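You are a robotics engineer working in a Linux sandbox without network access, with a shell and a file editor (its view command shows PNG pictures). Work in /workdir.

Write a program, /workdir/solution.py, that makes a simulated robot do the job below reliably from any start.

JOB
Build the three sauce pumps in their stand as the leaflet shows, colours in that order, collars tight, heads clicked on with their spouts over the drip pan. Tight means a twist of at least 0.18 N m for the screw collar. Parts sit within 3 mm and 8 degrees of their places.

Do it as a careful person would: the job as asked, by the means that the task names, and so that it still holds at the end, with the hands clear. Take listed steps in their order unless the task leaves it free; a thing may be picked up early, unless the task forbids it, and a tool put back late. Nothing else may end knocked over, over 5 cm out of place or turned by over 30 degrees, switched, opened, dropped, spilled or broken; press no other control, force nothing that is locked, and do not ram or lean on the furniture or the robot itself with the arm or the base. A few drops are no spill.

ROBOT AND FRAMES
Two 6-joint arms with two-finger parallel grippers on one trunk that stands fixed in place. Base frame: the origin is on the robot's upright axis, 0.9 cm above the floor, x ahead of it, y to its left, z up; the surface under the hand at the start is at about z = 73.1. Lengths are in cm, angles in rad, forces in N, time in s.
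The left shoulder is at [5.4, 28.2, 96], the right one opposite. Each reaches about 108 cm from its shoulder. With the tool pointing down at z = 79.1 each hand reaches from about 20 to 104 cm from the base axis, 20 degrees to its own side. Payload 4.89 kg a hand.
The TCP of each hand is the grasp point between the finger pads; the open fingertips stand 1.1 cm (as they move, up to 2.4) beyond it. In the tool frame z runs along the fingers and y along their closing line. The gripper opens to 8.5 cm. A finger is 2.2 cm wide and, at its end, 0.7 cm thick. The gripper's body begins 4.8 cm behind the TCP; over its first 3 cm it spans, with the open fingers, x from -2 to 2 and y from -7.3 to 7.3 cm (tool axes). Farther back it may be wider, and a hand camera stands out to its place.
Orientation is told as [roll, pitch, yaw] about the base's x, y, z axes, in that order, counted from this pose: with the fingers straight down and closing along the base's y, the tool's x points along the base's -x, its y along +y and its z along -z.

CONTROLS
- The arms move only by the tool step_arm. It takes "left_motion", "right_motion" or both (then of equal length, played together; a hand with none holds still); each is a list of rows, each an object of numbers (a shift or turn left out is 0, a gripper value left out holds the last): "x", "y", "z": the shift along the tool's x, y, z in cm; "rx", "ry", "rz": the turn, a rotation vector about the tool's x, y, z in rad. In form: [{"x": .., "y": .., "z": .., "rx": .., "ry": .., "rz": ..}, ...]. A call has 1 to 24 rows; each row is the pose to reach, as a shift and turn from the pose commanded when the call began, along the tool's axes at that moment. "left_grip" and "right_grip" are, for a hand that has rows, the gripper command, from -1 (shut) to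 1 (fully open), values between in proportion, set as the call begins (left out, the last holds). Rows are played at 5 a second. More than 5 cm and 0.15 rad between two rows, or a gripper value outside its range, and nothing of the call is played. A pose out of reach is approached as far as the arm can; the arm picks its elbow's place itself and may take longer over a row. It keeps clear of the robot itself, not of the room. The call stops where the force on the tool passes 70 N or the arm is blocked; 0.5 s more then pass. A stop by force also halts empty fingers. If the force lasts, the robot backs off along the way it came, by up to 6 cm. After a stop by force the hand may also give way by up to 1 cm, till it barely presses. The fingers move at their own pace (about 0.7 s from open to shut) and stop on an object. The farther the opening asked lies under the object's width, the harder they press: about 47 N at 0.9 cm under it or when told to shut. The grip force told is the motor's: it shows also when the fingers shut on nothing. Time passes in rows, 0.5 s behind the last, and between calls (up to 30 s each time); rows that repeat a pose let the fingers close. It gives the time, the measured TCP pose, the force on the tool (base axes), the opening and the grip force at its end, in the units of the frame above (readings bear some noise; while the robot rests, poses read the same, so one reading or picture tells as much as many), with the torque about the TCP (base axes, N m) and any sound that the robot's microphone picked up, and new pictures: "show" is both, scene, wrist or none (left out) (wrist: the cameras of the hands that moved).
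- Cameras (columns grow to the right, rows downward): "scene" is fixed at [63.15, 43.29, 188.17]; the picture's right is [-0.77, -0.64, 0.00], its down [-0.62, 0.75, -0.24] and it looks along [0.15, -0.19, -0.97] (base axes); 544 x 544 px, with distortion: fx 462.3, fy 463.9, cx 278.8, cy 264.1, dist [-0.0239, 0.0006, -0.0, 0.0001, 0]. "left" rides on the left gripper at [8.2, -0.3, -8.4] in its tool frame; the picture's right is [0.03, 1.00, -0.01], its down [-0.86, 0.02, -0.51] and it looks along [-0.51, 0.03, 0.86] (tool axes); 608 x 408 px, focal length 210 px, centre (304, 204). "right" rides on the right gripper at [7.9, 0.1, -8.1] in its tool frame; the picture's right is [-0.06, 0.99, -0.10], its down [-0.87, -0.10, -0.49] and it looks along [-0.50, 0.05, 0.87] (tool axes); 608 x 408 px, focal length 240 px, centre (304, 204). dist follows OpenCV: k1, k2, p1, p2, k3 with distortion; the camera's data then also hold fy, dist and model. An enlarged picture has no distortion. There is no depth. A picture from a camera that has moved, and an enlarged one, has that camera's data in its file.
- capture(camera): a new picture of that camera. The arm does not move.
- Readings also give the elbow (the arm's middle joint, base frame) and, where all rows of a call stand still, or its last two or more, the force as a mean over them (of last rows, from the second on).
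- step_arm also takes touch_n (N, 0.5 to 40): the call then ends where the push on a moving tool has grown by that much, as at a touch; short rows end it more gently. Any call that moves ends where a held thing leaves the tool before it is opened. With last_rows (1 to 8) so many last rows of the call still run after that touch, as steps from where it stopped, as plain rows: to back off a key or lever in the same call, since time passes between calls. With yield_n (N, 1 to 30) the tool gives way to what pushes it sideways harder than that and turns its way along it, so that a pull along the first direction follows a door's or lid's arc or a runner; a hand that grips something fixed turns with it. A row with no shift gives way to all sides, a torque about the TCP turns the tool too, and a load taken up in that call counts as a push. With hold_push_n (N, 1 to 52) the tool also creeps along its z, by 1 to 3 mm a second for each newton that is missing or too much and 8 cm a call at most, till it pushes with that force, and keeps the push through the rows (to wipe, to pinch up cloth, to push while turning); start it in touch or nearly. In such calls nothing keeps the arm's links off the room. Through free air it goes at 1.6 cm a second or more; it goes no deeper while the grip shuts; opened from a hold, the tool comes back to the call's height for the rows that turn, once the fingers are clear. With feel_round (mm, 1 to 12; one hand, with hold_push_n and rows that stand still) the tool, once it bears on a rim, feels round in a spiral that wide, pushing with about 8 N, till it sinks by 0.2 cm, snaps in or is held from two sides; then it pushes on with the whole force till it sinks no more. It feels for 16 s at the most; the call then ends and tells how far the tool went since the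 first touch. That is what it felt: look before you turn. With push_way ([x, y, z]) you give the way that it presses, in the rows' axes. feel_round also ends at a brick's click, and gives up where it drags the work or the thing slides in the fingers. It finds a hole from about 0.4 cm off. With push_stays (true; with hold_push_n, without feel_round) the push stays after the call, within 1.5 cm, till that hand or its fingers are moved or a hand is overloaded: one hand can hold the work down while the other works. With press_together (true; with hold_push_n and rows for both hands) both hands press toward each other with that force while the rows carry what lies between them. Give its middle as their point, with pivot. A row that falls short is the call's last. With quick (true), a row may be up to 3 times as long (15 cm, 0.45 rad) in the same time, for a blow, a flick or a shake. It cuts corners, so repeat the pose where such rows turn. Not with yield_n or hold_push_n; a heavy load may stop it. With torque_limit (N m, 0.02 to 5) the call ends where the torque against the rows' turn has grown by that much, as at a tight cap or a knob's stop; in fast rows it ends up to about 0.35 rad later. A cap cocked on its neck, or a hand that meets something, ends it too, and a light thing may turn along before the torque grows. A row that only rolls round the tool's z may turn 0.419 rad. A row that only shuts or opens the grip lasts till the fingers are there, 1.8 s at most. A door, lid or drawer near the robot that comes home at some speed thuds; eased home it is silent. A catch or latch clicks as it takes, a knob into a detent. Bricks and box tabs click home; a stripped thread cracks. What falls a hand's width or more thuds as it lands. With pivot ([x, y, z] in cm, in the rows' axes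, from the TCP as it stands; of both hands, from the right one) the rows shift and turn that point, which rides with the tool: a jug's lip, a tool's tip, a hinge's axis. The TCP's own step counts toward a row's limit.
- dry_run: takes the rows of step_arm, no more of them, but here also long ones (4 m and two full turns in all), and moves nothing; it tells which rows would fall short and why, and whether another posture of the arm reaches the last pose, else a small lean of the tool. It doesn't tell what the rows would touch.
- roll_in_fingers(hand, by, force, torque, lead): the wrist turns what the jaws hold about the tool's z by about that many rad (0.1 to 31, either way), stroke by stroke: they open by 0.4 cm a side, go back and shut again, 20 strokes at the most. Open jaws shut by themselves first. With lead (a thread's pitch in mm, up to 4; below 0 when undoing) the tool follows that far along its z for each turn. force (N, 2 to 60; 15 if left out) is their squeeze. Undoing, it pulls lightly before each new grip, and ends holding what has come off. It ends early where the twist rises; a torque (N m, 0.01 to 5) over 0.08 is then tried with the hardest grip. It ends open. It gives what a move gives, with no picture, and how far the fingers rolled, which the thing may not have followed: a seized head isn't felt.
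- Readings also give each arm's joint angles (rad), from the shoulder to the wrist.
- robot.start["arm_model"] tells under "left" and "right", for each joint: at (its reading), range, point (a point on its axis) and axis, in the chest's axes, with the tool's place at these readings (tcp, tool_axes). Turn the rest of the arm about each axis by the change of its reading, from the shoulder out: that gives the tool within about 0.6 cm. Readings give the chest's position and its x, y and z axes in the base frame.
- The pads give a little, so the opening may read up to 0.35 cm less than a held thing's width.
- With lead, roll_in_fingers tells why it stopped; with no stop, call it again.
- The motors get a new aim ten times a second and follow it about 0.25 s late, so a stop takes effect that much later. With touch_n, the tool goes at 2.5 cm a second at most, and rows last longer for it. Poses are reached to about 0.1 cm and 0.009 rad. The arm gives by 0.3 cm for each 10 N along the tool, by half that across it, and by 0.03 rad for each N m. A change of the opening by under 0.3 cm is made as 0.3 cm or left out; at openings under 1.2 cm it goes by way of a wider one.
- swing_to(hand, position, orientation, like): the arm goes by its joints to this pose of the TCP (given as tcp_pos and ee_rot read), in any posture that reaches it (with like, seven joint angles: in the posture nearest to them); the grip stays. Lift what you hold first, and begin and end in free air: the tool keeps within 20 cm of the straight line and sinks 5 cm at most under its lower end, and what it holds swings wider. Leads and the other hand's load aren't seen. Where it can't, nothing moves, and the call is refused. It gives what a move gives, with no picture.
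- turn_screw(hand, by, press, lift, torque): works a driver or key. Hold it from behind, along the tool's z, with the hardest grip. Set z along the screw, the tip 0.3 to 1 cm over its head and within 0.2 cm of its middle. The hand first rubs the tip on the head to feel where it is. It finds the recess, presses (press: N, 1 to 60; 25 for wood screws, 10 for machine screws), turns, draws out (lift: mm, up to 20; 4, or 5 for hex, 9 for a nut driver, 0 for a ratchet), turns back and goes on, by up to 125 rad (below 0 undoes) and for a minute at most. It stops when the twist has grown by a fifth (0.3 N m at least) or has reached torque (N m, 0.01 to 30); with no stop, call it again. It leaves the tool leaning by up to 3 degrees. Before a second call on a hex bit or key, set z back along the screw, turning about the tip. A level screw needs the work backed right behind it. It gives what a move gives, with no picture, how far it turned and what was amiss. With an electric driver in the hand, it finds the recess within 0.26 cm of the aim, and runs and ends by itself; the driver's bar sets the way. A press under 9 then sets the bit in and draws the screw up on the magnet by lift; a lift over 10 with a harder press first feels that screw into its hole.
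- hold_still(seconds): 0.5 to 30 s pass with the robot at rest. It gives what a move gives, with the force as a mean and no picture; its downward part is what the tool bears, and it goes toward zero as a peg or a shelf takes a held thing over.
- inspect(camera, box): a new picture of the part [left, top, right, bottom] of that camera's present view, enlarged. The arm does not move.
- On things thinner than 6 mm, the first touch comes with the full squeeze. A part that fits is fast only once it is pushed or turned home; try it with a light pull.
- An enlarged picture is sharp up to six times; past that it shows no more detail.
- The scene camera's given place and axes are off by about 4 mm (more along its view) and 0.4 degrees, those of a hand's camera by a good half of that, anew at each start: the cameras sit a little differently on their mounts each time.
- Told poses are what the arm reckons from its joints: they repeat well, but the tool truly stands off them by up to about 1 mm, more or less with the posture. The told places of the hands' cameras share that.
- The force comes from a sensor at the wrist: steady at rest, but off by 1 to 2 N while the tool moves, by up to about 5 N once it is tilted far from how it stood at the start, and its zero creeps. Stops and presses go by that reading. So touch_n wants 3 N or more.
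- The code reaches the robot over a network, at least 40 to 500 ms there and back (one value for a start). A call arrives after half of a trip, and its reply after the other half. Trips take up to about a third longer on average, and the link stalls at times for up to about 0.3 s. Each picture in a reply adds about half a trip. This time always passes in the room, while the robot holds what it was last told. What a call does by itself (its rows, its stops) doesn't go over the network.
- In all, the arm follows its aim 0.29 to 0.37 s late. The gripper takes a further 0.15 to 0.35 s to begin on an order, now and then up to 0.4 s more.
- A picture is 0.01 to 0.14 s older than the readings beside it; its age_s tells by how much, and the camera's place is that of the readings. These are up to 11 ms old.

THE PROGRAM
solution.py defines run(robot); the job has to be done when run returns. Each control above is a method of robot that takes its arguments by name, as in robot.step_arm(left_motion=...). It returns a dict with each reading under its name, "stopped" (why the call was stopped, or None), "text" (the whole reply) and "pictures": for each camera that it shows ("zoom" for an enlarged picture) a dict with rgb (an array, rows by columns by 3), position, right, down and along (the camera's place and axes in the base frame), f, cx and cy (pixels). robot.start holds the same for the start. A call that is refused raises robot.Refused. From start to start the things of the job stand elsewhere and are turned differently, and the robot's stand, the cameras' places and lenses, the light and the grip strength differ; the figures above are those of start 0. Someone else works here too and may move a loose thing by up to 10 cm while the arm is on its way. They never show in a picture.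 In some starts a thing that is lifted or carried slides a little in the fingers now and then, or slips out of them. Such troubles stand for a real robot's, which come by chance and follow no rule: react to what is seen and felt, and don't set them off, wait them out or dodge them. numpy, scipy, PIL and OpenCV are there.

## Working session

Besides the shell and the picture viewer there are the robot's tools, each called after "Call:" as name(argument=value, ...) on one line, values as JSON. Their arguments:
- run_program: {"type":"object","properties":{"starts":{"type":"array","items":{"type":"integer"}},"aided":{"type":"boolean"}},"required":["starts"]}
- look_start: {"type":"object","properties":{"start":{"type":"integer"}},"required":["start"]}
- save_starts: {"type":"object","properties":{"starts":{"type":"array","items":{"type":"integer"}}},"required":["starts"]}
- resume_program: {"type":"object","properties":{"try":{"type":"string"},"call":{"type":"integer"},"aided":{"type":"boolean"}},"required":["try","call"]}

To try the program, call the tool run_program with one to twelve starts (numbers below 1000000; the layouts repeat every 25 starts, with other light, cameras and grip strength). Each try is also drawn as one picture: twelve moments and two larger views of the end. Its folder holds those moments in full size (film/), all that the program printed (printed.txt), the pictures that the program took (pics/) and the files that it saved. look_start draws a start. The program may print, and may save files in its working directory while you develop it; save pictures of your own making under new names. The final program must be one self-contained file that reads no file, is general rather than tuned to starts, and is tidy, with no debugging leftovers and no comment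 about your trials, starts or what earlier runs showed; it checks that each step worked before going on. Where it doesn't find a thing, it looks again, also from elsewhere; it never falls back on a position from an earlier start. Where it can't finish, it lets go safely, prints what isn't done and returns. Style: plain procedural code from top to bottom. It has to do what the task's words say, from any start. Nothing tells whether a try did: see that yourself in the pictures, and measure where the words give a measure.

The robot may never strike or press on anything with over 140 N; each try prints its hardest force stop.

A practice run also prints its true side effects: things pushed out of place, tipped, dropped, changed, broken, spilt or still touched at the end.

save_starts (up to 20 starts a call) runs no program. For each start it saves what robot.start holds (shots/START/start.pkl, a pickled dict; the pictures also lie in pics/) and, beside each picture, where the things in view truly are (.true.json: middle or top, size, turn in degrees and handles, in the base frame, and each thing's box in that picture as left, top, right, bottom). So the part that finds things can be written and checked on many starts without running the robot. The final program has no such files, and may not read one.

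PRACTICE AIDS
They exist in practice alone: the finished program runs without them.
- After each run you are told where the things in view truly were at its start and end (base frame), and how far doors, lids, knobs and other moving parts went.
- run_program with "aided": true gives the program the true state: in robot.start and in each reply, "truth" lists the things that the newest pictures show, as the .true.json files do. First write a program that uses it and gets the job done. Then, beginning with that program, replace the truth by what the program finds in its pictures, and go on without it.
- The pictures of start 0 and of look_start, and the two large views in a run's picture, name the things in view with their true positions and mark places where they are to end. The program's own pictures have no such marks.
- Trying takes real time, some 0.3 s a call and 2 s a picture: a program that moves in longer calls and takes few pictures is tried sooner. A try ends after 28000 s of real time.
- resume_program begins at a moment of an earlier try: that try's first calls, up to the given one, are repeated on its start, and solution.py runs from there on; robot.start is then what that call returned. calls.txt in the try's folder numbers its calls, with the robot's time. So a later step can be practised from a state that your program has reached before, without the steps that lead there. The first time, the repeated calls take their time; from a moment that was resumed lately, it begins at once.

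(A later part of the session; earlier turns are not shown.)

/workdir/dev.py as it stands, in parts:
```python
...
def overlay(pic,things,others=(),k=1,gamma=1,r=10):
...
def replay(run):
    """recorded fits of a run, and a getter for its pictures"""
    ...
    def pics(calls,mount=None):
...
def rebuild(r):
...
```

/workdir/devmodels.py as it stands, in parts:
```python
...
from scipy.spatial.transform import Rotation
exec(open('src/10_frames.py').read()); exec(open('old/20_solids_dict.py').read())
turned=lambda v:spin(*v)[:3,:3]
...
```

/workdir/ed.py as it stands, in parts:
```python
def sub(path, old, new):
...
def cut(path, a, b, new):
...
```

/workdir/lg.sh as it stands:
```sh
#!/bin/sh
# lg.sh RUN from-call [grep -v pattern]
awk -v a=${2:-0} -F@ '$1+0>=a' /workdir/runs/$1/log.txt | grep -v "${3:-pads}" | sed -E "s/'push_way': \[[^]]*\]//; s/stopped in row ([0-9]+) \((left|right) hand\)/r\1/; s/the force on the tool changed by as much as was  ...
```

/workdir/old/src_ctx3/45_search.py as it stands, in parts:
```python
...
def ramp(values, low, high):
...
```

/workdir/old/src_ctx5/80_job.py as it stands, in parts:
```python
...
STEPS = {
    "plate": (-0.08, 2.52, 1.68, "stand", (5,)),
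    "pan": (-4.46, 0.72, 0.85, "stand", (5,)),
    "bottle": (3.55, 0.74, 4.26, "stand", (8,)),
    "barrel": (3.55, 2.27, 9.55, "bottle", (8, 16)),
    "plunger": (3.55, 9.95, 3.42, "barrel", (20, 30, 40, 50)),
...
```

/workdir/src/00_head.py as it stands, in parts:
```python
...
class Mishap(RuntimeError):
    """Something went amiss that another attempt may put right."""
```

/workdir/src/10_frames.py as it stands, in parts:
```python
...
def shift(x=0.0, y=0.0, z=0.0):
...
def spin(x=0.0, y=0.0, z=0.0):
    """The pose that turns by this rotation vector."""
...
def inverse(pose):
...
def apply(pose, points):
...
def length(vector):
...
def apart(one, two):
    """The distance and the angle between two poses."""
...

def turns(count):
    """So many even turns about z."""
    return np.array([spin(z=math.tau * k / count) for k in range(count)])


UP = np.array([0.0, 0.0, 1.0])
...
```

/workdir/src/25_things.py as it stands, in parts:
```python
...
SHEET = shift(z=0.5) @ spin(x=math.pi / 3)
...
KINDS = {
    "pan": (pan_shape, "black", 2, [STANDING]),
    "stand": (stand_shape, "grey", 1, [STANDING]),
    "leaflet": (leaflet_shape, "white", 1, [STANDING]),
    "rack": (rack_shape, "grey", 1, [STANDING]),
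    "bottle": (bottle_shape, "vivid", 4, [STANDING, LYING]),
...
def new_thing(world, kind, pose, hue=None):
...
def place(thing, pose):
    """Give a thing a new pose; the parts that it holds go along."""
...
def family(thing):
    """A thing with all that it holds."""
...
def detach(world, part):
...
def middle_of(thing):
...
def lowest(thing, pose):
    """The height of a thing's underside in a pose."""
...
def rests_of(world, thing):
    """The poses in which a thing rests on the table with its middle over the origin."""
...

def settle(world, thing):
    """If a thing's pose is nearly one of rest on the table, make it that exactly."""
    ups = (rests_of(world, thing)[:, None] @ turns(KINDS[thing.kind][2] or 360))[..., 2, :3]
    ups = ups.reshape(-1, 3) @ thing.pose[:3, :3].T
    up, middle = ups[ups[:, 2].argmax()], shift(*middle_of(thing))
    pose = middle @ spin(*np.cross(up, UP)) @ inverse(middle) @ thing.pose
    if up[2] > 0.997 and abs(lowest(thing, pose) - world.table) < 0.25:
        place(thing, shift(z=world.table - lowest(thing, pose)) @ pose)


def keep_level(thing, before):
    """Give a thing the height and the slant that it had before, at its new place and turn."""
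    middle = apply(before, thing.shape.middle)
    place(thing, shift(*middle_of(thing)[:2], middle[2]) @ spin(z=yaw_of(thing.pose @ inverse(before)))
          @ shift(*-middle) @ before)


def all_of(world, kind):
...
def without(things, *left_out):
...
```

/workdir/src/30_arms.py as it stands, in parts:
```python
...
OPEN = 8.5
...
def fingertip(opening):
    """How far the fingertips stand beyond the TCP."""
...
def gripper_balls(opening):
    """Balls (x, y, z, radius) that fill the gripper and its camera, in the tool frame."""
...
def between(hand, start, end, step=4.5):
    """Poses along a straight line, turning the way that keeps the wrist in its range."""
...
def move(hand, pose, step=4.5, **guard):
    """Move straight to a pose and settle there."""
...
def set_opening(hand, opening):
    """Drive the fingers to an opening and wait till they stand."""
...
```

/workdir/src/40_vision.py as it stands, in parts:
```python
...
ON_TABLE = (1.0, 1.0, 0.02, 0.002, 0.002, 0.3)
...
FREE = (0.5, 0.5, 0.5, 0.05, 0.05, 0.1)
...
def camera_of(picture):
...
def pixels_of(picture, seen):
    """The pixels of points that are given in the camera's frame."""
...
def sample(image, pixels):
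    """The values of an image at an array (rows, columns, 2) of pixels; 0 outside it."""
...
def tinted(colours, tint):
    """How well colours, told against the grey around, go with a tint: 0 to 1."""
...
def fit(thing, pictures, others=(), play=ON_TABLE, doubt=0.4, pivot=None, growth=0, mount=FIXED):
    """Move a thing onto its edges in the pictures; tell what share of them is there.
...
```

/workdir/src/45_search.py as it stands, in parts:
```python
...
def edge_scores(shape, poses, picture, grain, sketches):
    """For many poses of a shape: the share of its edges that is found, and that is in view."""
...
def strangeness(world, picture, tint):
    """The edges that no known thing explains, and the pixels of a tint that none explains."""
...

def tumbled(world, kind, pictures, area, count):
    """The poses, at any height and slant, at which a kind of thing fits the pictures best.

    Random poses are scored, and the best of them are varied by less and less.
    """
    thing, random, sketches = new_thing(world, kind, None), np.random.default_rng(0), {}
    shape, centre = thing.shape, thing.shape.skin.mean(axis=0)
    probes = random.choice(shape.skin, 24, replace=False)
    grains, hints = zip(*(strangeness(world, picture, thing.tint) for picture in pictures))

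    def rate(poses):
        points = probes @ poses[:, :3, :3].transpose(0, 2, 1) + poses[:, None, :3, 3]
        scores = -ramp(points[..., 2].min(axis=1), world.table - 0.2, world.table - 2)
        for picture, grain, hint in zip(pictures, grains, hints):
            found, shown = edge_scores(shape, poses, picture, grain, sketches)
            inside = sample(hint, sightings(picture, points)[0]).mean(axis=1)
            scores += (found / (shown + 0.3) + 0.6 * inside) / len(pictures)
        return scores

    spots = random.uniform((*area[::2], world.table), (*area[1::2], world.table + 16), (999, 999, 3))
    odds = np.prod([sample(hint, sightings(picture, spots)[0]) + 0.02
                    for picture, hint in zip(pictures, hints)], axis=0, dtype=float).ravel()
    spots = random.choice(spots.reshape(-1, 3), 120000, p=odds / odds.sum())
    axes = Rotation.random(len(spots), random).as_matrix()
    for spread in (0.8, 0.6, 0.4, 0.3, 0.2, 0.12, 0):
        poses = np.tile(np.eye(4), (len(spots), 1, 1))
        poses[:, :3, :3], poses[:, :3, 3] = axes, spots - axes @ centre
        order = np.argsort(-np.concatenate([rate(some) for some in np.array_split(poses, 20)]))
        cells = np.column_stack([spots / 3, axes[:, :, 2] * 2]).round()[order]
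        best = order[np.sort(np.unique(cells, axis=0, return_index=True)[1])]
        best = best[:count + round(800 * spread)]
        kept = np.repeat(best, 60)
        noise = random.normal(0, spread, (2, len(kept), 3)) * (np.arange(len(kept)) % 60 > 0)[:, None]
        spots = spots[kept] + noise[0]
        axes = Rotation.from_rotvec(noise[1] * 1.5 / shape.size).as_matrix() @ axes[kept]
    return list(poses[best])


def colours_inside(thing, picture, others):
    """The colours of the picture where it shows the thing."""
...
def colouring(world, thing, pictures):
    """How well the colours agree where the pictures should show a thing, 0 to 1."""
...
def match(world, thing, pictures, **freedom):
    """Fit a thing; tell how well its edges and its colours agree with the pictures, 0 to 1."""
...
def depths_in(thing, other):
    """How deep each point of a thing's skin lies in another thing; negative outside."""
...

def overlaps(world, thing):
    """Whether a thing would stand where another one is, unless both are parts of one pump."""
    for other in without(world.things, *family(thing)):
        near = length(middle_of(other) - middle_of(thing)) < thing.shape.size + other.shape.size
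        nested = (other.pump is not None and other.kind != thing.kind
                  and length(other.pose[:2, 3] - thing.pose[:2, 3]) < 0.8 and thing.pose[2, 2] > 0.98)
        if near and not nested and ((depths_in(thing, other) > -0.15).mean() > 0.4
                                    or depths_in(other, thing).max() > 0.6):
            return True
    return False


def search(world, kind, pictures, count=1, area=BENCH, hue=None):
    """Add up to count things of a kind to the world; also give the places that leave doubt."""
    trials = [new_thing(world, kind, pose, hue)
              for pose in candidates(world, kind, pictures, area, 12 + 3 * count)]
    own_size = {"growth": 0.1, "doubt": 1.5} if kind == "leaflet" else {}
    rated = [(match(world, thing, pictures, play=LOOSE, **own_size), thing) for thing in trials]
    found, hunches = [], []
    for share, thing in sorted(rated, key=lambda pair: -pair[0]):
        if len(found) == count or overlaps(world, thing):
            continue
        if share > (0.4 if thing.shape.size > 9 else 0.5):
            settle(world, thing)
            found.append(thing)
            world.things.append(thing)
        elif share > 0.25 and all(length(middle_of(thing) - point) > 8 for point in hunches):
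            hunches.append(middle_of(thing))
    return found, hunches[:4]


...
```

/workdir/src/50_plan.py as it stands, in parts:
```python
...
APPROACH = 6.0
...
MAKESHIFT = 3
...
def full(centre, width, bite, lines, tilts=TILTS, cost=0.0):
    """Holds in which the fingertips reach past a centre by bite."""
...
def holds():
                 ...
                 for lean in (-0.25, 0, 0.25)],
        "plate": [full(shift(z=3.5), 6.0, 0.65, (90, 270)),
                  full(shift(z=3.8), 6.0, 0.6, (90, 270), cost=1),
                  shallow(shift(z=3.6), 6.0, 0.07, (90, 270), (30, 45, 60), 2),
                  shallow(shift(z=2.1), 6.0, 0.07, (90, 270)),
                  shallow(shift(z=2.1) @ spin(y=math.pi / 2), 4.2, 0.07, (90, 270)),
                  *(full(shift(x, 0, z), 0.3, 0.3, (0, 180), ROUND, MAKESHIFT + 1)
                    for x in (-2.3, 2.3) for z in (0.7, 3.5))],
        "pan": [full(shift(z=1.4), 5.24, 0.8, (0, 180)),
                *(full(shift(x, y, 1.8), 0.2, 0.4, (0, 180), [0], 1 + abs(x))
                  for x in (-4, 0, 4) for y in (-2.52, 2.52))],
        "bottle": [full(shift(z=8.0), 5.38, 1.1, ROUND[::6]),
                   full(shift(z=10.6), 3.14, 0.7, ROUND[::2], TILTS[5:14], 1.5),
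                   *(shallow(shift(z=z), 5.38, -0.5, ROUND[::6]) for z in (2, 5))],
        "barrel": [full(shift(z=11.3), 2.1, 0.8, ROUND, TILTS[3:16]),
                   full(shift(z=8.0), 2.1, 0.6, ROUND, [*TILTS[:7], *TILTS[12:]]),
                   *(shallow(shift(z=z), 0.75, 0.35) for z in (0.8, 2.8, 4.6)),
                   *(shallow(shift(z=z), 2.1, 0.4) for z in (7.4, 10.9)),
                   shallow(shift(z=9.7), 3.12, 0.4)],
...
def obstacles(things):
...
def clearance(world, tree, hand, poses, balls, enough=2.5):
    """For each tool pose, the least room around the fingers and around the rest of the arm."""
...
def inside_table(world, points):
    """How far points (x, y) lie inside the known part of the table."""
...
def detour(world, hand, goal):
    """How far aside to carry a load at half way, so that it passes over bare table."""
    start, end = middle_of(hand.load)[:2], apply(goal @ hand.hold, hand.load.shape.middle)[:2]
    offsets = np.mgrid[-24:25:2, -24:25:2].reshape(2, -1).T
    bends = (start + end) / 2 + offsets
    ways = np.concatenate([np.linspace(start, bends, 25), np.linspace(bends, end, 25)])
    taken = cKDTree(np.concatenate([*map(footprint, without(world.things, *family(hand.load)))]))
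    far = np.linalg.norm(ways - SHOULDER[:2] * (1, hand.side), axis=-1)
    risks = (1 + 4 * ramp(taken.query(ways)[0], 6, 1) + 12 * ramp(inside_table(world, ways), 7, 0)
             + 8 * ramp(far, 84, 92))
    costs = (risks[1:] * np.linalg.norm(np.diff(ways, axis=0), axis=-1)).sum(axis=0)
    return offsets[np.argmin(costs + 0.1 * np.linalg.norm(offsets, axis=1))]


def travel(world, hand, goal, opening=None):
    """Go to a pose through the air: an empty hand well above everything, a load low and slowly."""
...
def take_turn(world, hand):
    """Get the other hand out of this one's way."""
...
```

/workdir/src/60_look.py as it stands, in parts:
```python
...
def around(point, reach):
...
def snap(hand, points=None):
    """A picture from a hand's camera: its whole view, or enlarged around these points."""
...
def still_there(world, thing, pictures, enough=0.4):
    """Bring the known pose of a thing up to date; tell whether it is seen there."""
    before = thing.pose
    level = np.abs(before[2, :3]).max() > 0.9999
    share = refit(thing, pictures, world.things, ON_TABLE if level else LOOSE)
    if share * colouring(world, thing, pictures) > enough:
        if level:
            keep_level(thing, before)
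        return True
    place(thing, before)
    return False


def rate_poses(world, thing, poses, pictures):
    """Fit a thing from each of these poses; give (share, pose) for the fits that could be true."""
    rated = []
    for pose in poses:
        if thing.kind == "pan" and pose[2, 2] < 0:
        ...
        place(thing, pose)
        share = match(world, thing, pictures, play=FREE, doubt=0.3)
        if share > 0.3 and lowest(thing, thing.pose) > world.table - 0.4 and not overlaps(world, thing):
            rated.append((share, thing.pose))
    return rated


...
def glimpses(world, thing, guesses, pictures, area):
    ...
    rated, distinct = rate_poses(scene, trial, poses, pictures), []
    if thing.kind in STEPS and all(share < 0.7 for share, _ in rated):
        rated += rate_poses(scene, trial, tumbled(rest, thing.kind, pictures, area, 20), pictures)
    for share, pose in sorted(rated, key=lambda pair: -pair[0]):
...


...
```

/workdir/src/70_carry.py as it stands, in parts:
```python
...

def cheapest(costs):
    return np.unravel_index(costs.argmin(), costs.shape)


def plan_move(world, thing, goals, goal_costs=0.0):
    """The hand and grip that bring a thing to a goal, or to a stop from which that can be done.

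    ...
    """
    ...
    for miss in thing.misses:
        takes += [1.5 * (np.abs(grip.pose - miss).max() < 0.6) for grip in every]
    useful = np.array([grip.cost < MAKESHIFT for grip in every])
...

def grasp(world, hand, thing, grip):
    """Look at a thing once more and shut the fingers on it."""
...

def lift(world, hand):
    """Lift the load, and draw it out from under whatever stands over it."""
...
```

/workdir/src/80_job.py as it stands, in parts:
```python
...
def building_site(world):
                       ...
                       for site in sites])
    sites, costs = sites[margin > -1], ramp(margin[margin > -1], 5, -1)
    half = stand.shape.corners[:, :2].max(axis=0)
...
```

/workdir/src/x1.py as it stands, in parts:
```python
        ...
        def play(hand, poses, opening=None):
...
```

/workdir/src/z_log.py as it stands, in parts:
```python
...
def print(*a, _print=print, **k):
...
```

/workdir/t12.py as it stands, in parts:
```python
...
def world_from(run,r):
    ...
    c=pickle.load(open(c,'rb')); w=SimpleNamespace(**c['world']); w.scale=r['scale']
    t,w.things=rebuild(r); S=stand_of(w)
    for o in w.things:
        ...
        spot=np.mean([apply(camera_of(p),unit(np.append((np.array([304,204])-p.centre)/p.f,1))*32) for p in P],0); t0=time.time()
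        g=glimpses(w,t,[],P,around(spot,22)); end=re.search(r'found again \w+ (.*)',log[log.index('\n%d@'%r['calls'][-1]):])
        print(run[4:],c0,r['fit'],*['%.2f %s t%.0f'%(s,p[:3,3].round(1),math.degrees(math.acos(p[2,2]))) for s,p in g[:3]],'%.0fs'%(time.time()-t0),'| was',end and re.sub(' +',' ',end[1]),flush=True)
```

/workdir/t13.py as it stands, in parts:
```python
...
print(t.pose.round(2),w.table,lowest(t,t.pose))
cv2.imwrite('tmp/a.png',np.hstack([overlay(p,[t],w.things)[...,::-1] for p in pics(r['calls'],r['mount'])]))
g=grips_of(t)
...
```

```bash
cd /workdir && cat dev.py | head -60; W=150 ./lg.sh 016_start9 150 | head -8; W=150 ./lg.sh 016_start9 322 | grep -v "fit stand 0.00" | head -12
```

```text
# loads the sources for offline work
import pickle,glob,json,time,mont
for f in sorted(glob.glob('/workdir/src/[0-9]*.py')): exec(compile(open(f).read(),f,'exec'))
np.set_printoptions(suppress=True,linewidth=200)
def told(p): return frame(Rotation.from_matrix(np.stack([p['right'],p['down'],p['along']],1)).as_matrix(),p['position'])
def load(run,tags=None):
    P=pickle.load(open(f'/workdir/runs/{run}/pics.pkl','rb')); hands={}; out=[]
    for p in P:
        if p['hand']=='scene' or tags and p['tag'] not in tags: continue
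        h=hands.setdefault(p['hand'],SimpleNamespace(name=p['hand'],mount=inverse(p['tool'])@told(p)))
        h.tool=p['tool']; h.opening=p['w']; q=make_picture(h,p); q.tag=p['tag']; q.w=p['w']; q.raw=p; out.append(q)
    return out,hands
def overlay(pic,things,others=(),k=1,gamma=1,r=10):
    im=(255*(pic.rgb/255.)**gamma).astype(np.uint8); im[pic.free==0]=im[pic.free==0]*0.7+(0,0,70)
    im=cv2.resize(im,None,fx=k,fy=k,interpolation=cv2.INTER_CUBIC)
    for t in things:
        v=edges_in_view(t,pic,others)
        for (x,y),rim in zip((v.pixels+.5)*k-.5,v.rim): cv2.circle(im,(int(round(x*16)),int(round(y*16))),r,(0,255,0) if rim else (0,160,255),-1,cv2.LINE_AA,4)
    return im
import ov
from PIL import Image
def replay(run):
    """recorded fits of a run, and a getter for its pictures"""
    F=ov.files(run); R=[r for r in pickle.load(open(f'/workdir/runs/{run}/raw.pkl','rb')) if 'fit' in r]
    def pics(calls,mount=None):
        H={}; out=[]
        for c in calls:
            f,r=F[c]; h=H.setdefault(r['hand'],SimpleNamespace(name=r['hand'],mount=r['mount'] if mount is None else mount))
            h.tool=r['tool']; h.opening=r['w']; q=make_picture(h,dict(r,rgb=np.array(Image.open(f).convert('RGB')))); q.call=c; q.w=r['w']; out.append(q)
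        return out
    return R,pics,F
def rebuild(r):
    kind=r['fit'].rstrip('RBY'); w=SimpleNamespace(scale=r['scale'])
    return new_thing(w,kind,r['before']),[new_thing(w,k,p) for k,p in r['others']]
152@514 PLAN stand 0s [89.61 17.72 74.64] t0 y-77 left w6.3 take [92.8 18.66 79.1 ] t165 y103 leave [81.31 18.19 79.1 ] t165 y90 
155@524 fit stand 0.19 d [2.04 0.66 0.03] 6.8deg [91.65 18.37 74.67] t0 y-70
155@524 PRINT the stand is not where it was seen; trying again
157@531 FIND AGAIN stand
164@550 glimpses [0.65]
164@550 fit stand 0.65 d [0. 0. 0.] 0.0deg [92.73 17.8 74.61] t1 y-79
172@582 glimpses [0.63]
172@582 fit stand 0.63 d [0. 0. 0.] 0.0deg [92.86 17.8 74.53] t2 y-79
322@1181 glimpses []
330@1213 glimpses [0.36]
330@1213 fit stand 0.36 d [0. 0. 0.] 0.0deg [84.68 18. 74.57] t0 y90
337@1236 glimpses []
344@1266 glimpses [0.31]
344@1266 fit stand 0.31 d [0. 0. 0.] 0.0deg [72.6 13.37 74.7 ] t1 y-180
350@1295 glimpses []
357@1322 glimpses [0.50]
357@1322 fit stand 0.50 d [0. 0. 0.] 0.0deg [112.25 15.03 74.95] t0 y-94
365@1355 glimpses []
374@1384 glimpses [0.54]
374@1384 fit stand 0.54 d [0. 0. 0.] 0.0deg [77.9 18.11 74.7 ] t0 y-90
```

```bash
cd /workdir && cat > t14.py <<'E'
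from t12 import *
run='016_start9'; R,pics,F=replay(run)
for c in (308,322):
    r=next(r for r in R if r['calls'][-1]==c); w,t=world_from(run,r); P=pics(r['calls'],r['mount']); 
    t.pose=shift(77.98,17.94,74.6)@spin(z=math.radians(-89.3))
    s=fit(t,P,w.things,play=FREE,doubt=.3); print(c,s,colouring(w,t,P),lowest(t,t.pose),w.table,overlaps(w,t),t.pose[2,:3])
E
sed -i 's/t,w.things=rebuild(r); S=stand_of(w)/t,w.things=rebuild(r); S=t if t.kind=="stand" else stand_of(w)/' t12.py; OMP_NUM_THREADS=1 python3 t14.py
```

```text
308 0.6367262674289837 1.0 74.13193427039816 74.62346253448757 False [0.00467551 0.0392824  0.99921721]
322 0.6292216382763459 1.0 74.21854424758943 74.62346253448757 False [-0.00029381  0.03080666  0.99952532]
```

```bash
cd /workdir && cat > t15.py <<'E'
from dev import *
out=[]
for run in ('016_start58','016_start54','016_start57'):
  R,pics,F=replay(run)
  for r in [r for r in R if r['fit']=='pan' and r['share']>.7 and not r['held']][:2]:
    t,o=rebuild(r); t.pose=r['pose']; p=pics(r['calls'][-1:],r['mount'])[0]
    g=np.stack(np.meshgrid(np.arange(-13,13,.02),np.arange(-3.4,3.4,.02),2.0),-1)[:,:,0]*r['scale']
    im=sample(p.rgb,pixels_of(p,apply(inverse(camera_of(p))@t.pose,g))); im=(255*np.clip(im/150.,0,1)**.6).astype(np.uint8)
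    for x in range(-12,13): cv2.line(im,((x+13)*50,0),((x+13)*50,12),(255,0,0))
    for y in range(-3,4): cv2.line(im,(0,int((y+3.4)*50)),(30,int((y+3.4)*50)),(255,0,0))
    print(run,r['calls'],apply(inverse(t.pose),camera_of(p)[:3,3]).round(1)); out.append(im)
cv2.imwrite('tmp/a.png',np.vstack(out[:3])[...,::-1])
E
OMP_NUM_THREADS=1 python3 t15.py
```

```text
016_start58 [99] [-8.3 -0.5 17.2]
016_start54 [241] [ 8.3  1.9 18. ]
016_start54 [254, 256] [13.7 -8.  25. ]
016_start57 [224] [-7.6  2.7 18.2]
016_start57 [237, 239] [-13.8  -7.7  25.1]
```

View /workdir/tmp/a.png

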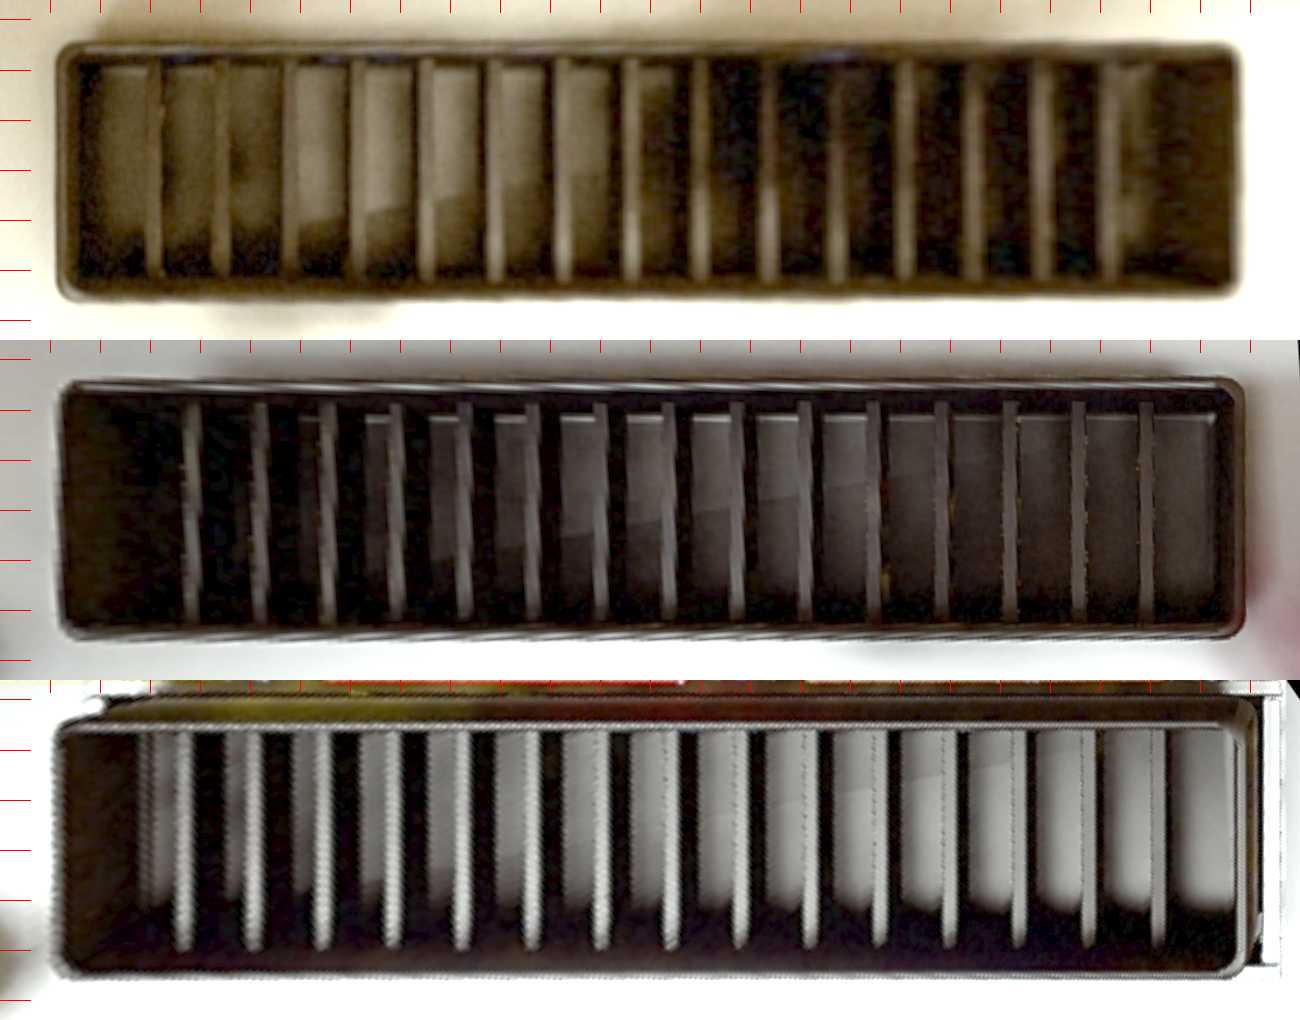

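```bash
cd /workdir && cat > t16.py <<'E'
import re,glob,sys,numpy as np,collections
D=collections.defaultdict(list)
for f in sorted(sum((glob.glob(f'runs/{r}_start*/log.txt') for r in sys.argv[1:]),[])):
    d=None
    for l in open(f):
        m=re.search(r'(DROP|found again) ([a-z]+)\w? .*?\[(.*?)\] t(\d+) y(-?\d+)( h(.*))?',l)
        if not m: continue
        p=np.array(m[3].split(),float)
        if m[1]=='DROP': d=(m[2],p,m[4],m[7])
        elif d and d[0]==m[2]: D[m[2]].append('%.0f(h%.0f t%s>%s)'%(np.linalg.norm((p-d[1])[:2]),float(d[3]),d[2],m[4])); d=None
for k,v in D.items(): print(k,*v)
E
python3 t16.py 016; python3 ov.py 3 0.6 016_start51 329r 331r 333r;  W=150 ./lg.sh 016_start51 316 | head -6
```

```text
plate 6(h4 t0>90) 6(h4 t0>91) 2(h4 t0>0) 4(h8 t0>160) 6(h4 t0>90) 3(h4 t1>61) 2(h4 t0>0) 1(h8 t0>0) 1(h7 t1>88) 2(h4 t0>0) 4(h5 t0>90) 1(h6 t0>180) 2(h7 t0>90) 9(h6 t1>90)
pan 0(h3 t0>0) 2(h6 t2>26) 3(h8 t0>0) 2(h6 t1>44)
bottle 6(h2 t0>0) 1(h2 t0>0) 6(h5 t0>90) 1(h3 t0>0) 1(h8 t0>60) 2(h4 t0>0) 26(h14 t0>90) 4(h10 t0>90) 3(h14 t0>90)
barrel 1(h2 t82>83) 5(h3 t81>83) 4(h2 t94>83) 18(h14 t6>83) 42(h4 t46>132) 2(h3 t84>83) 6(h8 t83>83) 3(h4 t53>83) 2(h3 t82>83) 3(h8 t84>83) 2(h5 t81>83) 9(h10 t83>83) 5(h5 t46>83) 1(h3 t99>83)
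collar 4(h2 t0>121) 1(h3 t0>0) 2(h4 t0>0) 22(h12 t0>180) 13(h16 t0>180) 1(h3 t0>0) 2(h3 t0>0)
head 2(h3 t0>88) 16(h18 t0>88) 22(h19 t0>88) 15(h16 t0>88) 6(h10 t0>88) 3(h11 t1>180) 21(h20 t1>88) 3(h4 t0>0)
plunger 8(h6 t0>91) 16(h6 t0>91) 1(h6 t0>0) 4(h2 t0>91) 2(h2 t0>91) 1(h12 t0>0) 2(h2 t0>91) 0(h9 t0>0)
316@948 PLAN barrel 3s [65.17 62.43 73.67] t83 y18 left w2.0 take [68.77 51.06 76.25] t142 y108 leave [86.23 25.95 87.58] t135 y-177 
318@956 fit barrel 0.80 d [0.09 0.01 -0.07] 0.1deg [65.27 62.44 73.61] t83 y17
321@965 grasped w 2.08/2.04
323@970 DROP barrel 11/24 [66.65 35.58 77.12] t46 y62 h3.6
324@972 PRINT dropped; trying again
325@975 ~ {} [77.41, 27.34, 90.79] F [-1.5, -0.4, -0.9] M [0.08, -0.24, 0.01] w 4.54 heard: thud, thud
```

View /workdir/tmp/a.png

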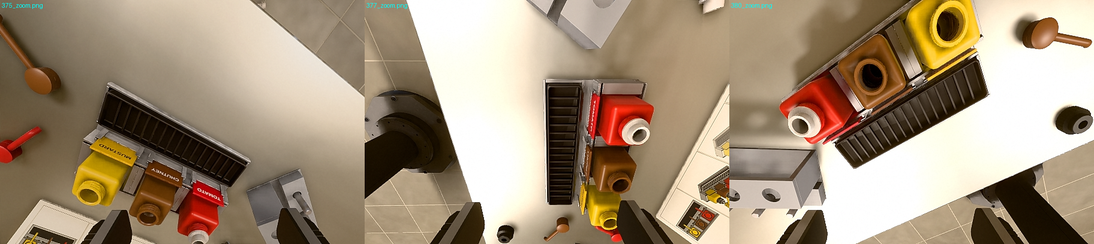

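```bash
cd /workdir && cp -r src old/src_ctx6 && cat ed.py && cat > e1.py <<'E'
from ed import *
cut('25_things.py','def settle(','def keep_level(','''def settle(world, thing):
    """Take the one of a thing's alike poses that is nearest to rest; if near, make it exactly that."""
    alike = thing.pose @ turns(KINDS[thing.kind][2] or 360)
    ups = rests_of(world, thing)[:, 2, :3] @ alike[:, :3, :3].transpose(0, 2, 1)
    turn, rest = cheapest(-ups[..., 2].round(6))
    place(thing, alike[turn])
    middle = shift(*middle_of(thing))
    pose = middle @ spin(*np.cross(ups[turn, rest], UP)) @ inverse(middle) @ thing.pose
    if ups[turn, rest, 2] > 0.997 and abs(lowest(thing, pose) - world.table) < 0.25:
        place(thing, shift(z=world.table - lowest(thing, pose)) @ pose)


''')
sub('70_carry.py','''def cheapest(costs):
    return np.unravel_index(costs.argmin(), costs.shape)


''','')
sub('10_frames.py','''def turns(count):''','''def cheapest(costs):
    return np.unravel_index(costs.argmin(), costs.shape)


def turns(count):''')
sub('60_look.py','''        share = match(world, thing, pictures, play=FREE, doubt=0.3)
        if share > 0.3 and lowest(thing, thing.pose) > world.table - 0.4 and not overlaps(world, thing):''',
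'''        share = match(world, thing, pictures, play=FREE if thing.kind in STEPS else ON_TABLE, doubt=0.3)
        sunk = lowest(thing, thing.pose) < world.table - 0.3 - 0.03 * thing.shape.size
        if share > 0.3 and not sunk and not overlaps(world, thing):''')
sub('60_look.py','share * colouring(world, thing, pictures) > enough','share * max(colouring(world, thing, pictures), 0.72) > enough')
sub('50_plan.py','''        "pan": [full(shift(z=1.4), 5.24, 0.8, (0, 180)),
''','''        "pan": [full(shift(z=1.4), 5.24, 0.8, (0, 180)),
                *(full(shift(x, 0, 1.4), 5.24, 0.6, (0, 180), cost=MAKESHIFT) for x in (-7, -3.5, 3.5, 7)),
''')
sub('50_plan.py','12 * ramp(inside_table(world, ways), 7, 0)','16 * ramp(inside_table(world, ways), 13, 0) ** 2')
sub('80_job.py','ramp(margin[margin > -1], 5, -1)','2 * ramp(margin[margin > -1], 12, -1) ** 2')
sub('70_carry.py','1.5 * (np.abs','2 * (np.abs')
cut('70_carry.py','def grasp(','def lift(','''def sink_to_ground(hand, width):
    """Lower the fingers onto what lies under them, and leave them the room they need to shut."""
    if not play(hand, between(hand, hand.aim, shift(z=-0.55) @ hand.aim, 0.04), touch_n=4):
        growth = fingertip(width) - fingertip(hand.opening)
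        move(hand, shift(z=0.05 - growth * hand.tool[2, 2]) @ hand.tool)


def grasp(world, hand, thing, grip):
    """Look at a thing once more and shut the fingers on it."""
    take_turn(world, hand)
    thing.misses.append(grip.pose)
    above = thing.pose @ grip.pose @ shift(z=-APPROACH)
    room = clearance(world, obstacles(world.things), hand, above[None], gripper_balls(OPEN))
    travel(world, hand, above, OPEN if np.min(room) > 0.5 else grip.opening)
    if not still_there(world, thing, [snap(hand, apply(thing.pose, thing.shape.corners * 1.2))]):
        raise Mishap(f"the {thing.kind} is not where it was seen")
    flat = thing.kind in ("plate", "plunger") and np.ptp(apply(thing.pose, thing.shape.corners)[:, 2]) < 1.8
    tool = shift(z=0.15 * flat) @ thing.pose @ grip.pose
    set_opening(hand, grip.opening)
    play(hand, between(hand, hand.aim, tool @ shift(z=-4)) + [tool @ shift(z=-0.3), tool, tool],
         touch_n=6)
    if apart(hand.tool, tool)[0] > 0.3:
        raise Mishap(f"the fingers met something on their way to the {thing.kind}")
    if flat:
        sink_to_ground(hand, grip.width)
    set_opening(hand, grip.width - 1.2)
    if abs(hand.opening - grip.width) > 0.35 or hand.opening < 0.1:
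        raise Mishap(f"the fingers did not get the {thing.kind}")
    thing.misses.clear()
    detach(world, thing)
    hand.load, hand.origin = thing, thing.pose
    hand.width, hand.hold = hand.opening, inverse(hand.tool) @ thing.pose


''')
sub('45_search.py','def tumbled(world, kind, pictures, area, count):','def tumbled(world, kind, pictures, area, seeds, count):')
sub('45_search.py','Random poses are scored, and the best of them are varied by less and less.','Random poses, some of them near the seeds, are scored, and the best are varied by less and less.')
sub('45_search.py','''    axes = Rotation.random(len(spots), random).as_matrix()
''','''    axes = Rotation.random(len(spots), random).as_matrix()
    if seeds:
        near = random.choice(seeds, 30000)
        slants = random.normal(0, 0.35, (len(near), 3)) * random.random((len(near), 1))
        spots[:len(near)] = near[:, :3] @ (*centre, 1) + random.normal(0, 1.5, (len(near), 3))
        axes[:len(near)] = Rotation.from_rotvec(slants).as_matrix() @ near[:, :3, :3]
''')
sub('60_look.py','''        rated += rate_poses(scene, trial, tumbled(rest, thing.kind, pictures, area, 20), pictures)''','''        poses = tumbled(rest, thing.kind, pictures, area, guesses + [pose for _, pose in rated], 20)
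        rated += rate_poses(scene, trial, poses, pictures)''')
E
python3 e1.py && sed -i 's/g=glimpses(w,t,\[\],P/g=glimpses(w,t,[[q for q in R if q["fit"]==r["fit"] and q["calls"][-1]<c0][-1]["pose"]],P/' t12.py && (OMP_NUM_THREADS=1 python3 t12.py 016_start50:419 016_start55:71:78:90:97:110 & OMP_NUM_THREADS=1 python3 t12.py 016_start58:107:114:128 016_start9:301 016_start51:354; wait); python3 ov.py 3 0.6 016_start51 354 359 361
```

```text
def sub(path, old, new):
    path='/workdir/src/'+path; s=open(path).read(); assert s.count(old)==1,(path,old,s.count(old)); open(path,'w').write(s.replace(old,new))
def cut(path, a, b, new):
    path='/workdir/src/'+path; s=open(path).read(); i=s.index(a); j=s.index(b,i+1) if b else len(s); open(path,'w').write(s[:i]+new+s[j:])
start58 107 pan 0.64 [ 73.  -12.9  76.2] t43 7s | was [ 73. -12.9 76.33] t44 y-170
start50 419 plunger 8s | was [72.03 20.03 73.04] t0 y-90
start58 114 pan 0.47 [ 73.  -12.8  76.5] t51 7s | was [ 73. -12.9 76.33] t44 y-170
start55 71 pan 0.52 [76.1 18.4 73.7] t1 0.47 [73.9 22.  73.8] t1 8s | was [79.95 12.19 76.67] t26 y-56
start58 128 pan 0.53 [ 72.8 -12.9  76.1] t44 7s | was [ 72.95 -12.83 76.44] t50 y-170
start55 78 pan 0.72 [80.3 12.5 75. ] t12 7s | was [79.95 12.19 76.67] t26 y-56
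start9 301 stand 0.65 [78.  18.  74.6] t0 0.35 [84.8 18.2 74.6] t0 0.34 [77.9 26.9 74.6] t0 5s | was [77.95 18.08 74.62] t0 y-90
start55 90 pan 0.39 [75.3 19.9 74.4] t5 7s | was [80.35 12.55 74.8 ] t18 y-58
start51 354 barrel 0.37 [106.5  27.3  81.8] t123 7s | was [106.98 25.37 81.07] t132 y-98
start55 97 pan 0.50 [80.4 12.6 74.8] t18 0.43 [76.  18.4 74. ] t6 0.40 [73.8 22.2 74.2] t1 7s | was [80.35 12.55 74.8 ] t18 y-58
start55 110 pan 7s | was None
```

View /workdir/tmp/a.png

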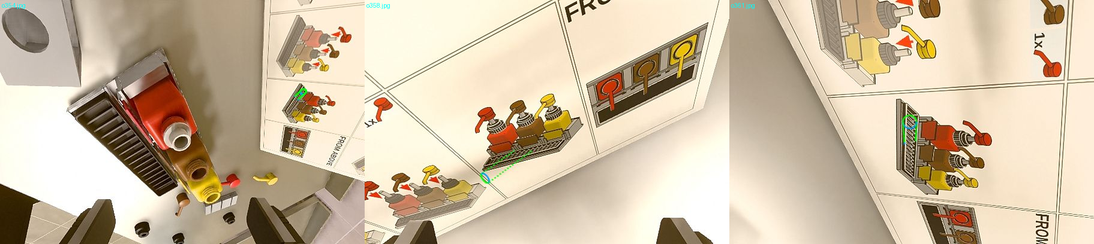

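```bash
cd /workdir && cat > e1.py <<'E'
from ed import *
cut('45_search.py','def overlaps(','def search(','''def overlaps(world, thing):
    """Whether a thing would stand where another one is, which it neither holds nor can shove off."""
    for other in without(world.things, *family(thing)):
        near = length(middle_of(other) - middle_of(thing)) < thing.shape.size + other.shape.size
        nested = (other.pump is not None and other.kind != thing.kind
                  and length(other.pose[:2, 3] - thing.pose[:2, 3]) < 0.8 and thing.pose[2, 2] > 0.98)
        shoved = thing.kind in ("pan", "bottle") and other.kind in ("barrel", "collar", "head")
        if near and not nested and not shoved and ((depths_in(thing, other) > -0.15).mean() > 0.4
                                                   or depths_in(other, thing).max() > 0.6):
            return True
        if other.kind == "leaflet":
            x, y, z = apply(inverse(other.pose @ SHEET) @ thing.pose, thing.shape.skin).T
            if ((np.abs(x) < 21) & (y > 2.5) & (z < 1)).mean() > 0.3:
                return True
    return False


''')
sub('45_search.py','''        axes = Rotation.from_rotvec(noise[1] * 1.5 / shape.size).as_matrix() @ axes[kept]''','''        axes = axes[kept] @ Rotation.from_rotvec(noise[1] * 0.8 / radii).as_matrix()''')
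sub('45_search.py','''    probes = random.choice(shape.skin, 24, replace=False)
''','''    probes = random.choice(shape.skin, 24, replace=False)
    radii = np.sqrt(shape.skin.var(axis=0).sum() - shape.skin.var(axis=0))
''')
E
python3 e1.py; cat > t14.py <<'E'
from t12 import *
run='016_start50'; R,pics,F=replay(run)
r=next(r for r in R if r['calls'][-1]==426); w,t=world_from(run,r); P=pics(r['calls'],r['mount']); 
t.pose=shift(86.7,28.7,76.0)
s=fit(t,P,w.things,play=FREE,doubt=.3); print(s,colouring(w,t,P),lowest(t,t.pose),w.table,overlaps(w,t),t.pose[2,:3],t.pose[:3,3])
cv2.imwrite('tmp/a.png',np.hstack([overlay(p,[t]+all_of(w,'rack'),w.things)[...,::-1] for p in P]))
E
(OMP_NUM_THREADS=1 python3 t12.py 016_start55:71:78:90:97:110 & OMP_NUM_THREADS=1 python3 t14.py;  OMP_NUM_THREADS=1 python3 t12.py 016_start58:107:114:128; wait)
```

```text
0.6750669523812626 1.0 76.04408653677389 73.04067326369305 False [ 0.00441334 -0.00517651  0.99997686] [86.66100854 28.75537024 76.0487972 ]
start55 71 pan 0.82 [79.8 12.1 74.6] t20 0.52 [76.1 18.4 73.7] t1 0.47 [73.9 22.  73.8] t1 7s | was [79.95 12.19 76.67] t26 y-56
start58 107 pan 0.79 [ 72.9 -12.8  75.2] t19 0.46 [ 65.9 -13.6  74.2] t1 0.44 [ 79.9 -11.2  74.4] t3 7s | was [ 73. -12.9 76.33] t44 y-170
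start55 78 pan 0.78 [79.8 12.1 74.7] t20 0.63 [82.3  8.1 74.1] t7 7s | was [79.95 12.19 76.67] t26 y-56
start58 114 pan 0.74 [ 72.9 -12.8  75.4] t20 0.57 [ 77.2 -11.8  75.1] t2 0.47 [ 84.1 -10.7  75. ] t3 7s | was [ 73. -12.9 76.33] t44 y-170
start55 90 pan 0.73 [80.1 12.3 74.4] t5 0.39 [75.3 19.9 74.4] t5 0.38 [84.2  5.9 74.4] t5 2s | was [80.35 12.55 74.8 ] t18 y-58
start58 128 pan 0.76 [ 72.9 -12.8  75.2] t20 0.43 [ 68.7 -13.3  74.6] t2 0.43 [ 80.  -11.4  74.6] t2 7s | was [ 72.95 -12.83 76.44] t50 y-170
start55 97 pan 0.80 [79.8 12.2 74.7] t20 0.49 [84.7  4.6 73.9] t4 0.43 [76.  18.4 74. ] t6 7s | was [80.35 12.55 74.8 ] t18 y-58
start55 110 pan 0.78 [79.8 12.1 74.6] t25 7s | was None
```

View /workdir/tmp/a.png

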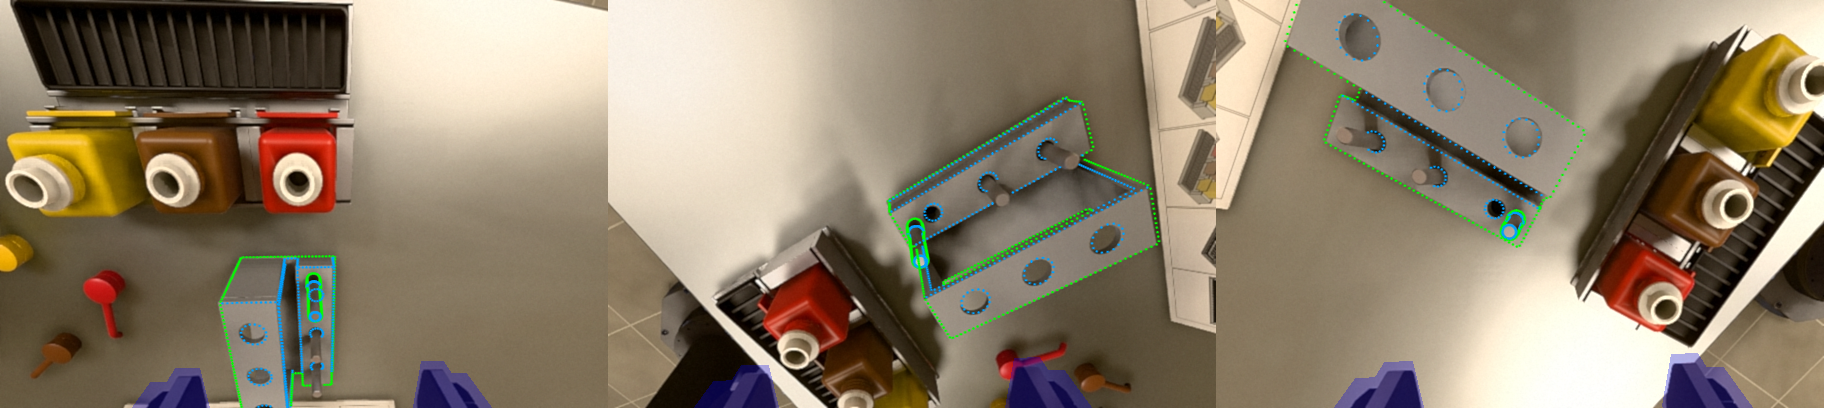

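```bash
cd /workdir && cat > e1.py <<'E'
from ed import *
sub('45_search.py','random.normal(0, 1.5, (len(near), 3))','random.normal(0, 2, (len(near), 3))')
sub('60_look.py','all(share < 0.7 for share, _ in rated)','all(share < 0.76 for share, _ in rated)')
E
python3 e1.py; cat > t14.py <<'E'
from t12 import *
run='016_start50'; R,pics,F=replay(run)
r=next(r for r in R if r['calls'][-1]==426); w,t=world_from(run,r); P=pics(r['calls'],r['mount']); 
ps=tumbled(w,'plunger',P,around((84,28),22),[shift(88.57,28.9,73.5),shift(84.1,28.6,83.5),shift(75.3,27.8,82.6)],20)
for p in ps[:8]: print(p[:3,3].round(1),p[2,2].round(2))
G,H=zip(*(strangeness(w,p,'grey') for p in P)); sk={}
for p,g in zip(P,G): print(edge_scores(t.shape,np.array([shift(86.66,28.75,76.05),ps[0],ps[-1]]),p,g,sk).round(2).tolist())
cv2.imwrite('tmp/a.png',255*np.vstack([np.hstack([g[...,0] for g in G]),np.hstack(H)])[::2,::2])
E
OMP_NUM_THREADS=1 python3 t14.py
```

```text
[64.8 24.2 75.8] 0.12
[62.4 25.5 73. ] 0.47
[64.6 31.1 75.3] 0.28
[63.7 31.6 73.9] 0.4
[67.2 25.6 79.3] -0.7
[64.7 31.3 75.4] 0.25
[63.6 31.8 74. ] 0.47
[63.7 31.7 74. ] 0.43
[[0.25999999046325684, 0.1899999976158142, 0.019999999552965164], [0.6800000071525574, 0.3499999940395355, 0.1599999964237213]]
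[[0.30000001192092896, 0.30000001192092896, 0.3400000035762787], [0.6200000047683716, 0.5600000023841858, 0.5199999809265137]]
[[0.4000000059604645, 0.23000000417232513, 0.2800000011920929], [0.949999988079071, 0.5, 0.3799999952316284]][ WARN:0@5.003] global loadsave.cpp:1063 imwrite_ Unsupported depth image for selected encoder is fallbacked to CV_8U.
```

View /workdir/tmp/a.png

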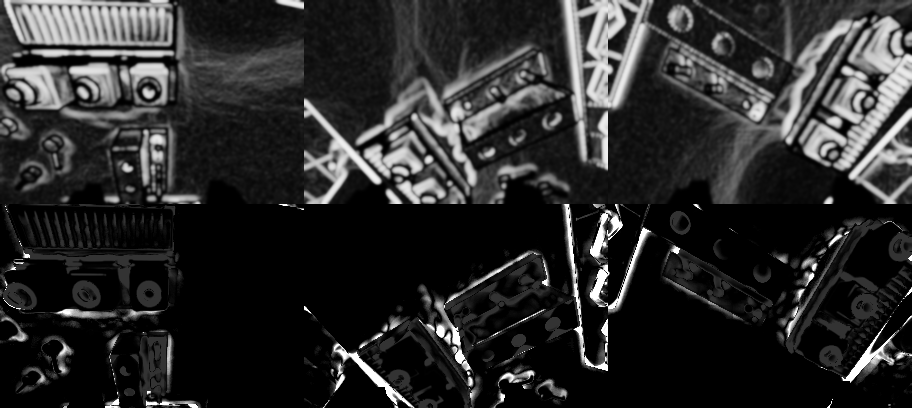

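```bash
cd /workdir && cat > e1.py <<'E'
from ed import *
cut('45_search.py','def tumbled(','    def rate(poses)','''def tumbled(world, shape, cue, pictures, area, seeds):
    """The poses, at any height and slant, at which a shape fits the pictures best.

    Random poses, some of them near the seeds, are scored by their edges and by the tint of the
    cue, which is the whole thing or a piece of it. The best are varied by less and less.
    """
    random, sketches, centre = np.random.default_rng(0), {}, cue.shape.skin.mean(axis=0)
    probes = random.choice(cue.shape.skin, 24, replace=False)
    radii = np.sqrt(shape.skin.var(axis=0).sum() - shape.skin.var(axis=0))
    grains, hints = zip(*(strangeness(world, picture, cue.tint) for picture in pictures))

''')
sub('45_search.py','best[:count + round(800 * spread)]','best[:20 + round(800 * spread)]')
sub('60_look.py','''    if thing.kind in STEPS and all(share < 0.76 for share, _ in rated):
        poses = tumbled(rest, thing.kind, pictures, area, guesses + [pose for _, pose in rated], 20)
        rated += rate_poses(scene, trial, poses, pictures)''','''    for cue in (new_thing(world, "seal", None), thing)[thing.kind != "plunger":]:
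        if thing.kind in STEPS and all(share < 0.76 for share, _ in rated):
            poses = tumbled(rest, thing.shape, cue, pictures, area, guesses + [pose for _, pose in rated])
            rated += rate_poses(scene, trial, poses, pictures)''')
E
python3 e1.py; (OMP_NUM_THREADS=1 python3 t12.py 016_start50:419 016_start53 016_start56 > tmp/r1.txt 2>&1 & OMP_NUM_THREADS=1 python3 t12.py 016_start54 016_start57 016_start11 > tmp/r2.txt 2>&1; wait); cat > t17.py <<'E'
import re,numpy as np
n=0
for l in open('tmp/r1.txt').readlines()+open('tmp/r2.txt').readlines():
    v=re.findall(r'\[(.*?)\]',l); v=[np.array(x.split(),float) for x in v]
    if len(v)>1 and np.linalg.norm(v[0]-v[-1])<1 : n+=1
    else: print(re.sub(' +',' ',l)[:170].strip())
print(n,'agree')
E
python3 t17.py
```

```text
start50 419 plunger 13s | was [72.03 20.03 73.04] t0 y-90
start53 117 plateB 0.35 [77.9 10.7 77.6] t7 7s | was [77.13 11.04 81.98] t160 y88
start53 509 barrel 0.37 [69.1 36.9 76.2] t91 7s | was [68.61 37.43 75.42] t83 y-33
start53 951 headY 8s | was [60.97 -3.52 76.4 ] t88 y-95
start56 117 plateR 0.71 [79.8 6. 78.2] t180 6s | was [79.83 5.96 74.13] t0 y89
start54 305 bottleR 6s | was [77.32 57.39 76.19] t90 y-170
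start54 609 collar 6s | was [ 79.07 -18.11 76.57] t180 y2
start57 151 plateB 0.78 [74.2 0.4 76.4] t92 7s | was [78.26 1.07 76.35] t88 y-80
64 agree
```

```bash
cd /workdir && cat > t14.py <<'E'
from t12 import *
run='016_start50'; R,pics,F=replay(run)
r=next(r for r in R if r['calls'][-1]==426); w,t=world_from(run,r); P=pics(r['calls'],r['mount']); 
s=new_thing(w,'seal',shift(86.66,28.75,76.05))
ps=tumbled(w,t.shape,s,P,around((84,28),22),[shift(88.57,28.9,73.5),shift(84.1,28.6,83.5),shift(75.3,27.8,82.6)])
print([(p[:3,3].round(0).tolist(),float(p[2,2].round(1))) for p in ps[:12]])
for p in P: c=colours_inside(s,p,[]); print(np.median(c,0).round(2),tinted(c,'black').mean().round(2))
E
OMP_NUM_THREADS=1 python3 t14.py
```

```text
[([80.0, 22.0, 76.0], 0.0), ([80.0, 22.0, 77.0], -0.5), ([80.0, 11.0, 74.0], 0.4), ([87.0, 26.0, 77.0], -0.6), ([80.0, 22.0, 75.0], 0.4), ([80.0, 11.0, 74.0], 0.5), ([87.0, 26.0, 77.0], -0.7), ([79.0, 22.0, 75.0], 0.1), ([80.0, 21.0, 76.0], -0.1), ([80.0, 11.0, 74.0], 0.2), ([80.0, 21.0, 75.0], 0.3), ([87.0, 26.0, 77.0], -0.6)]
[0.46 0.44 0.43] 0.72
[0.41 0.39 0.34] 0.84
[0.5  0.48 0.46] 0.62
```

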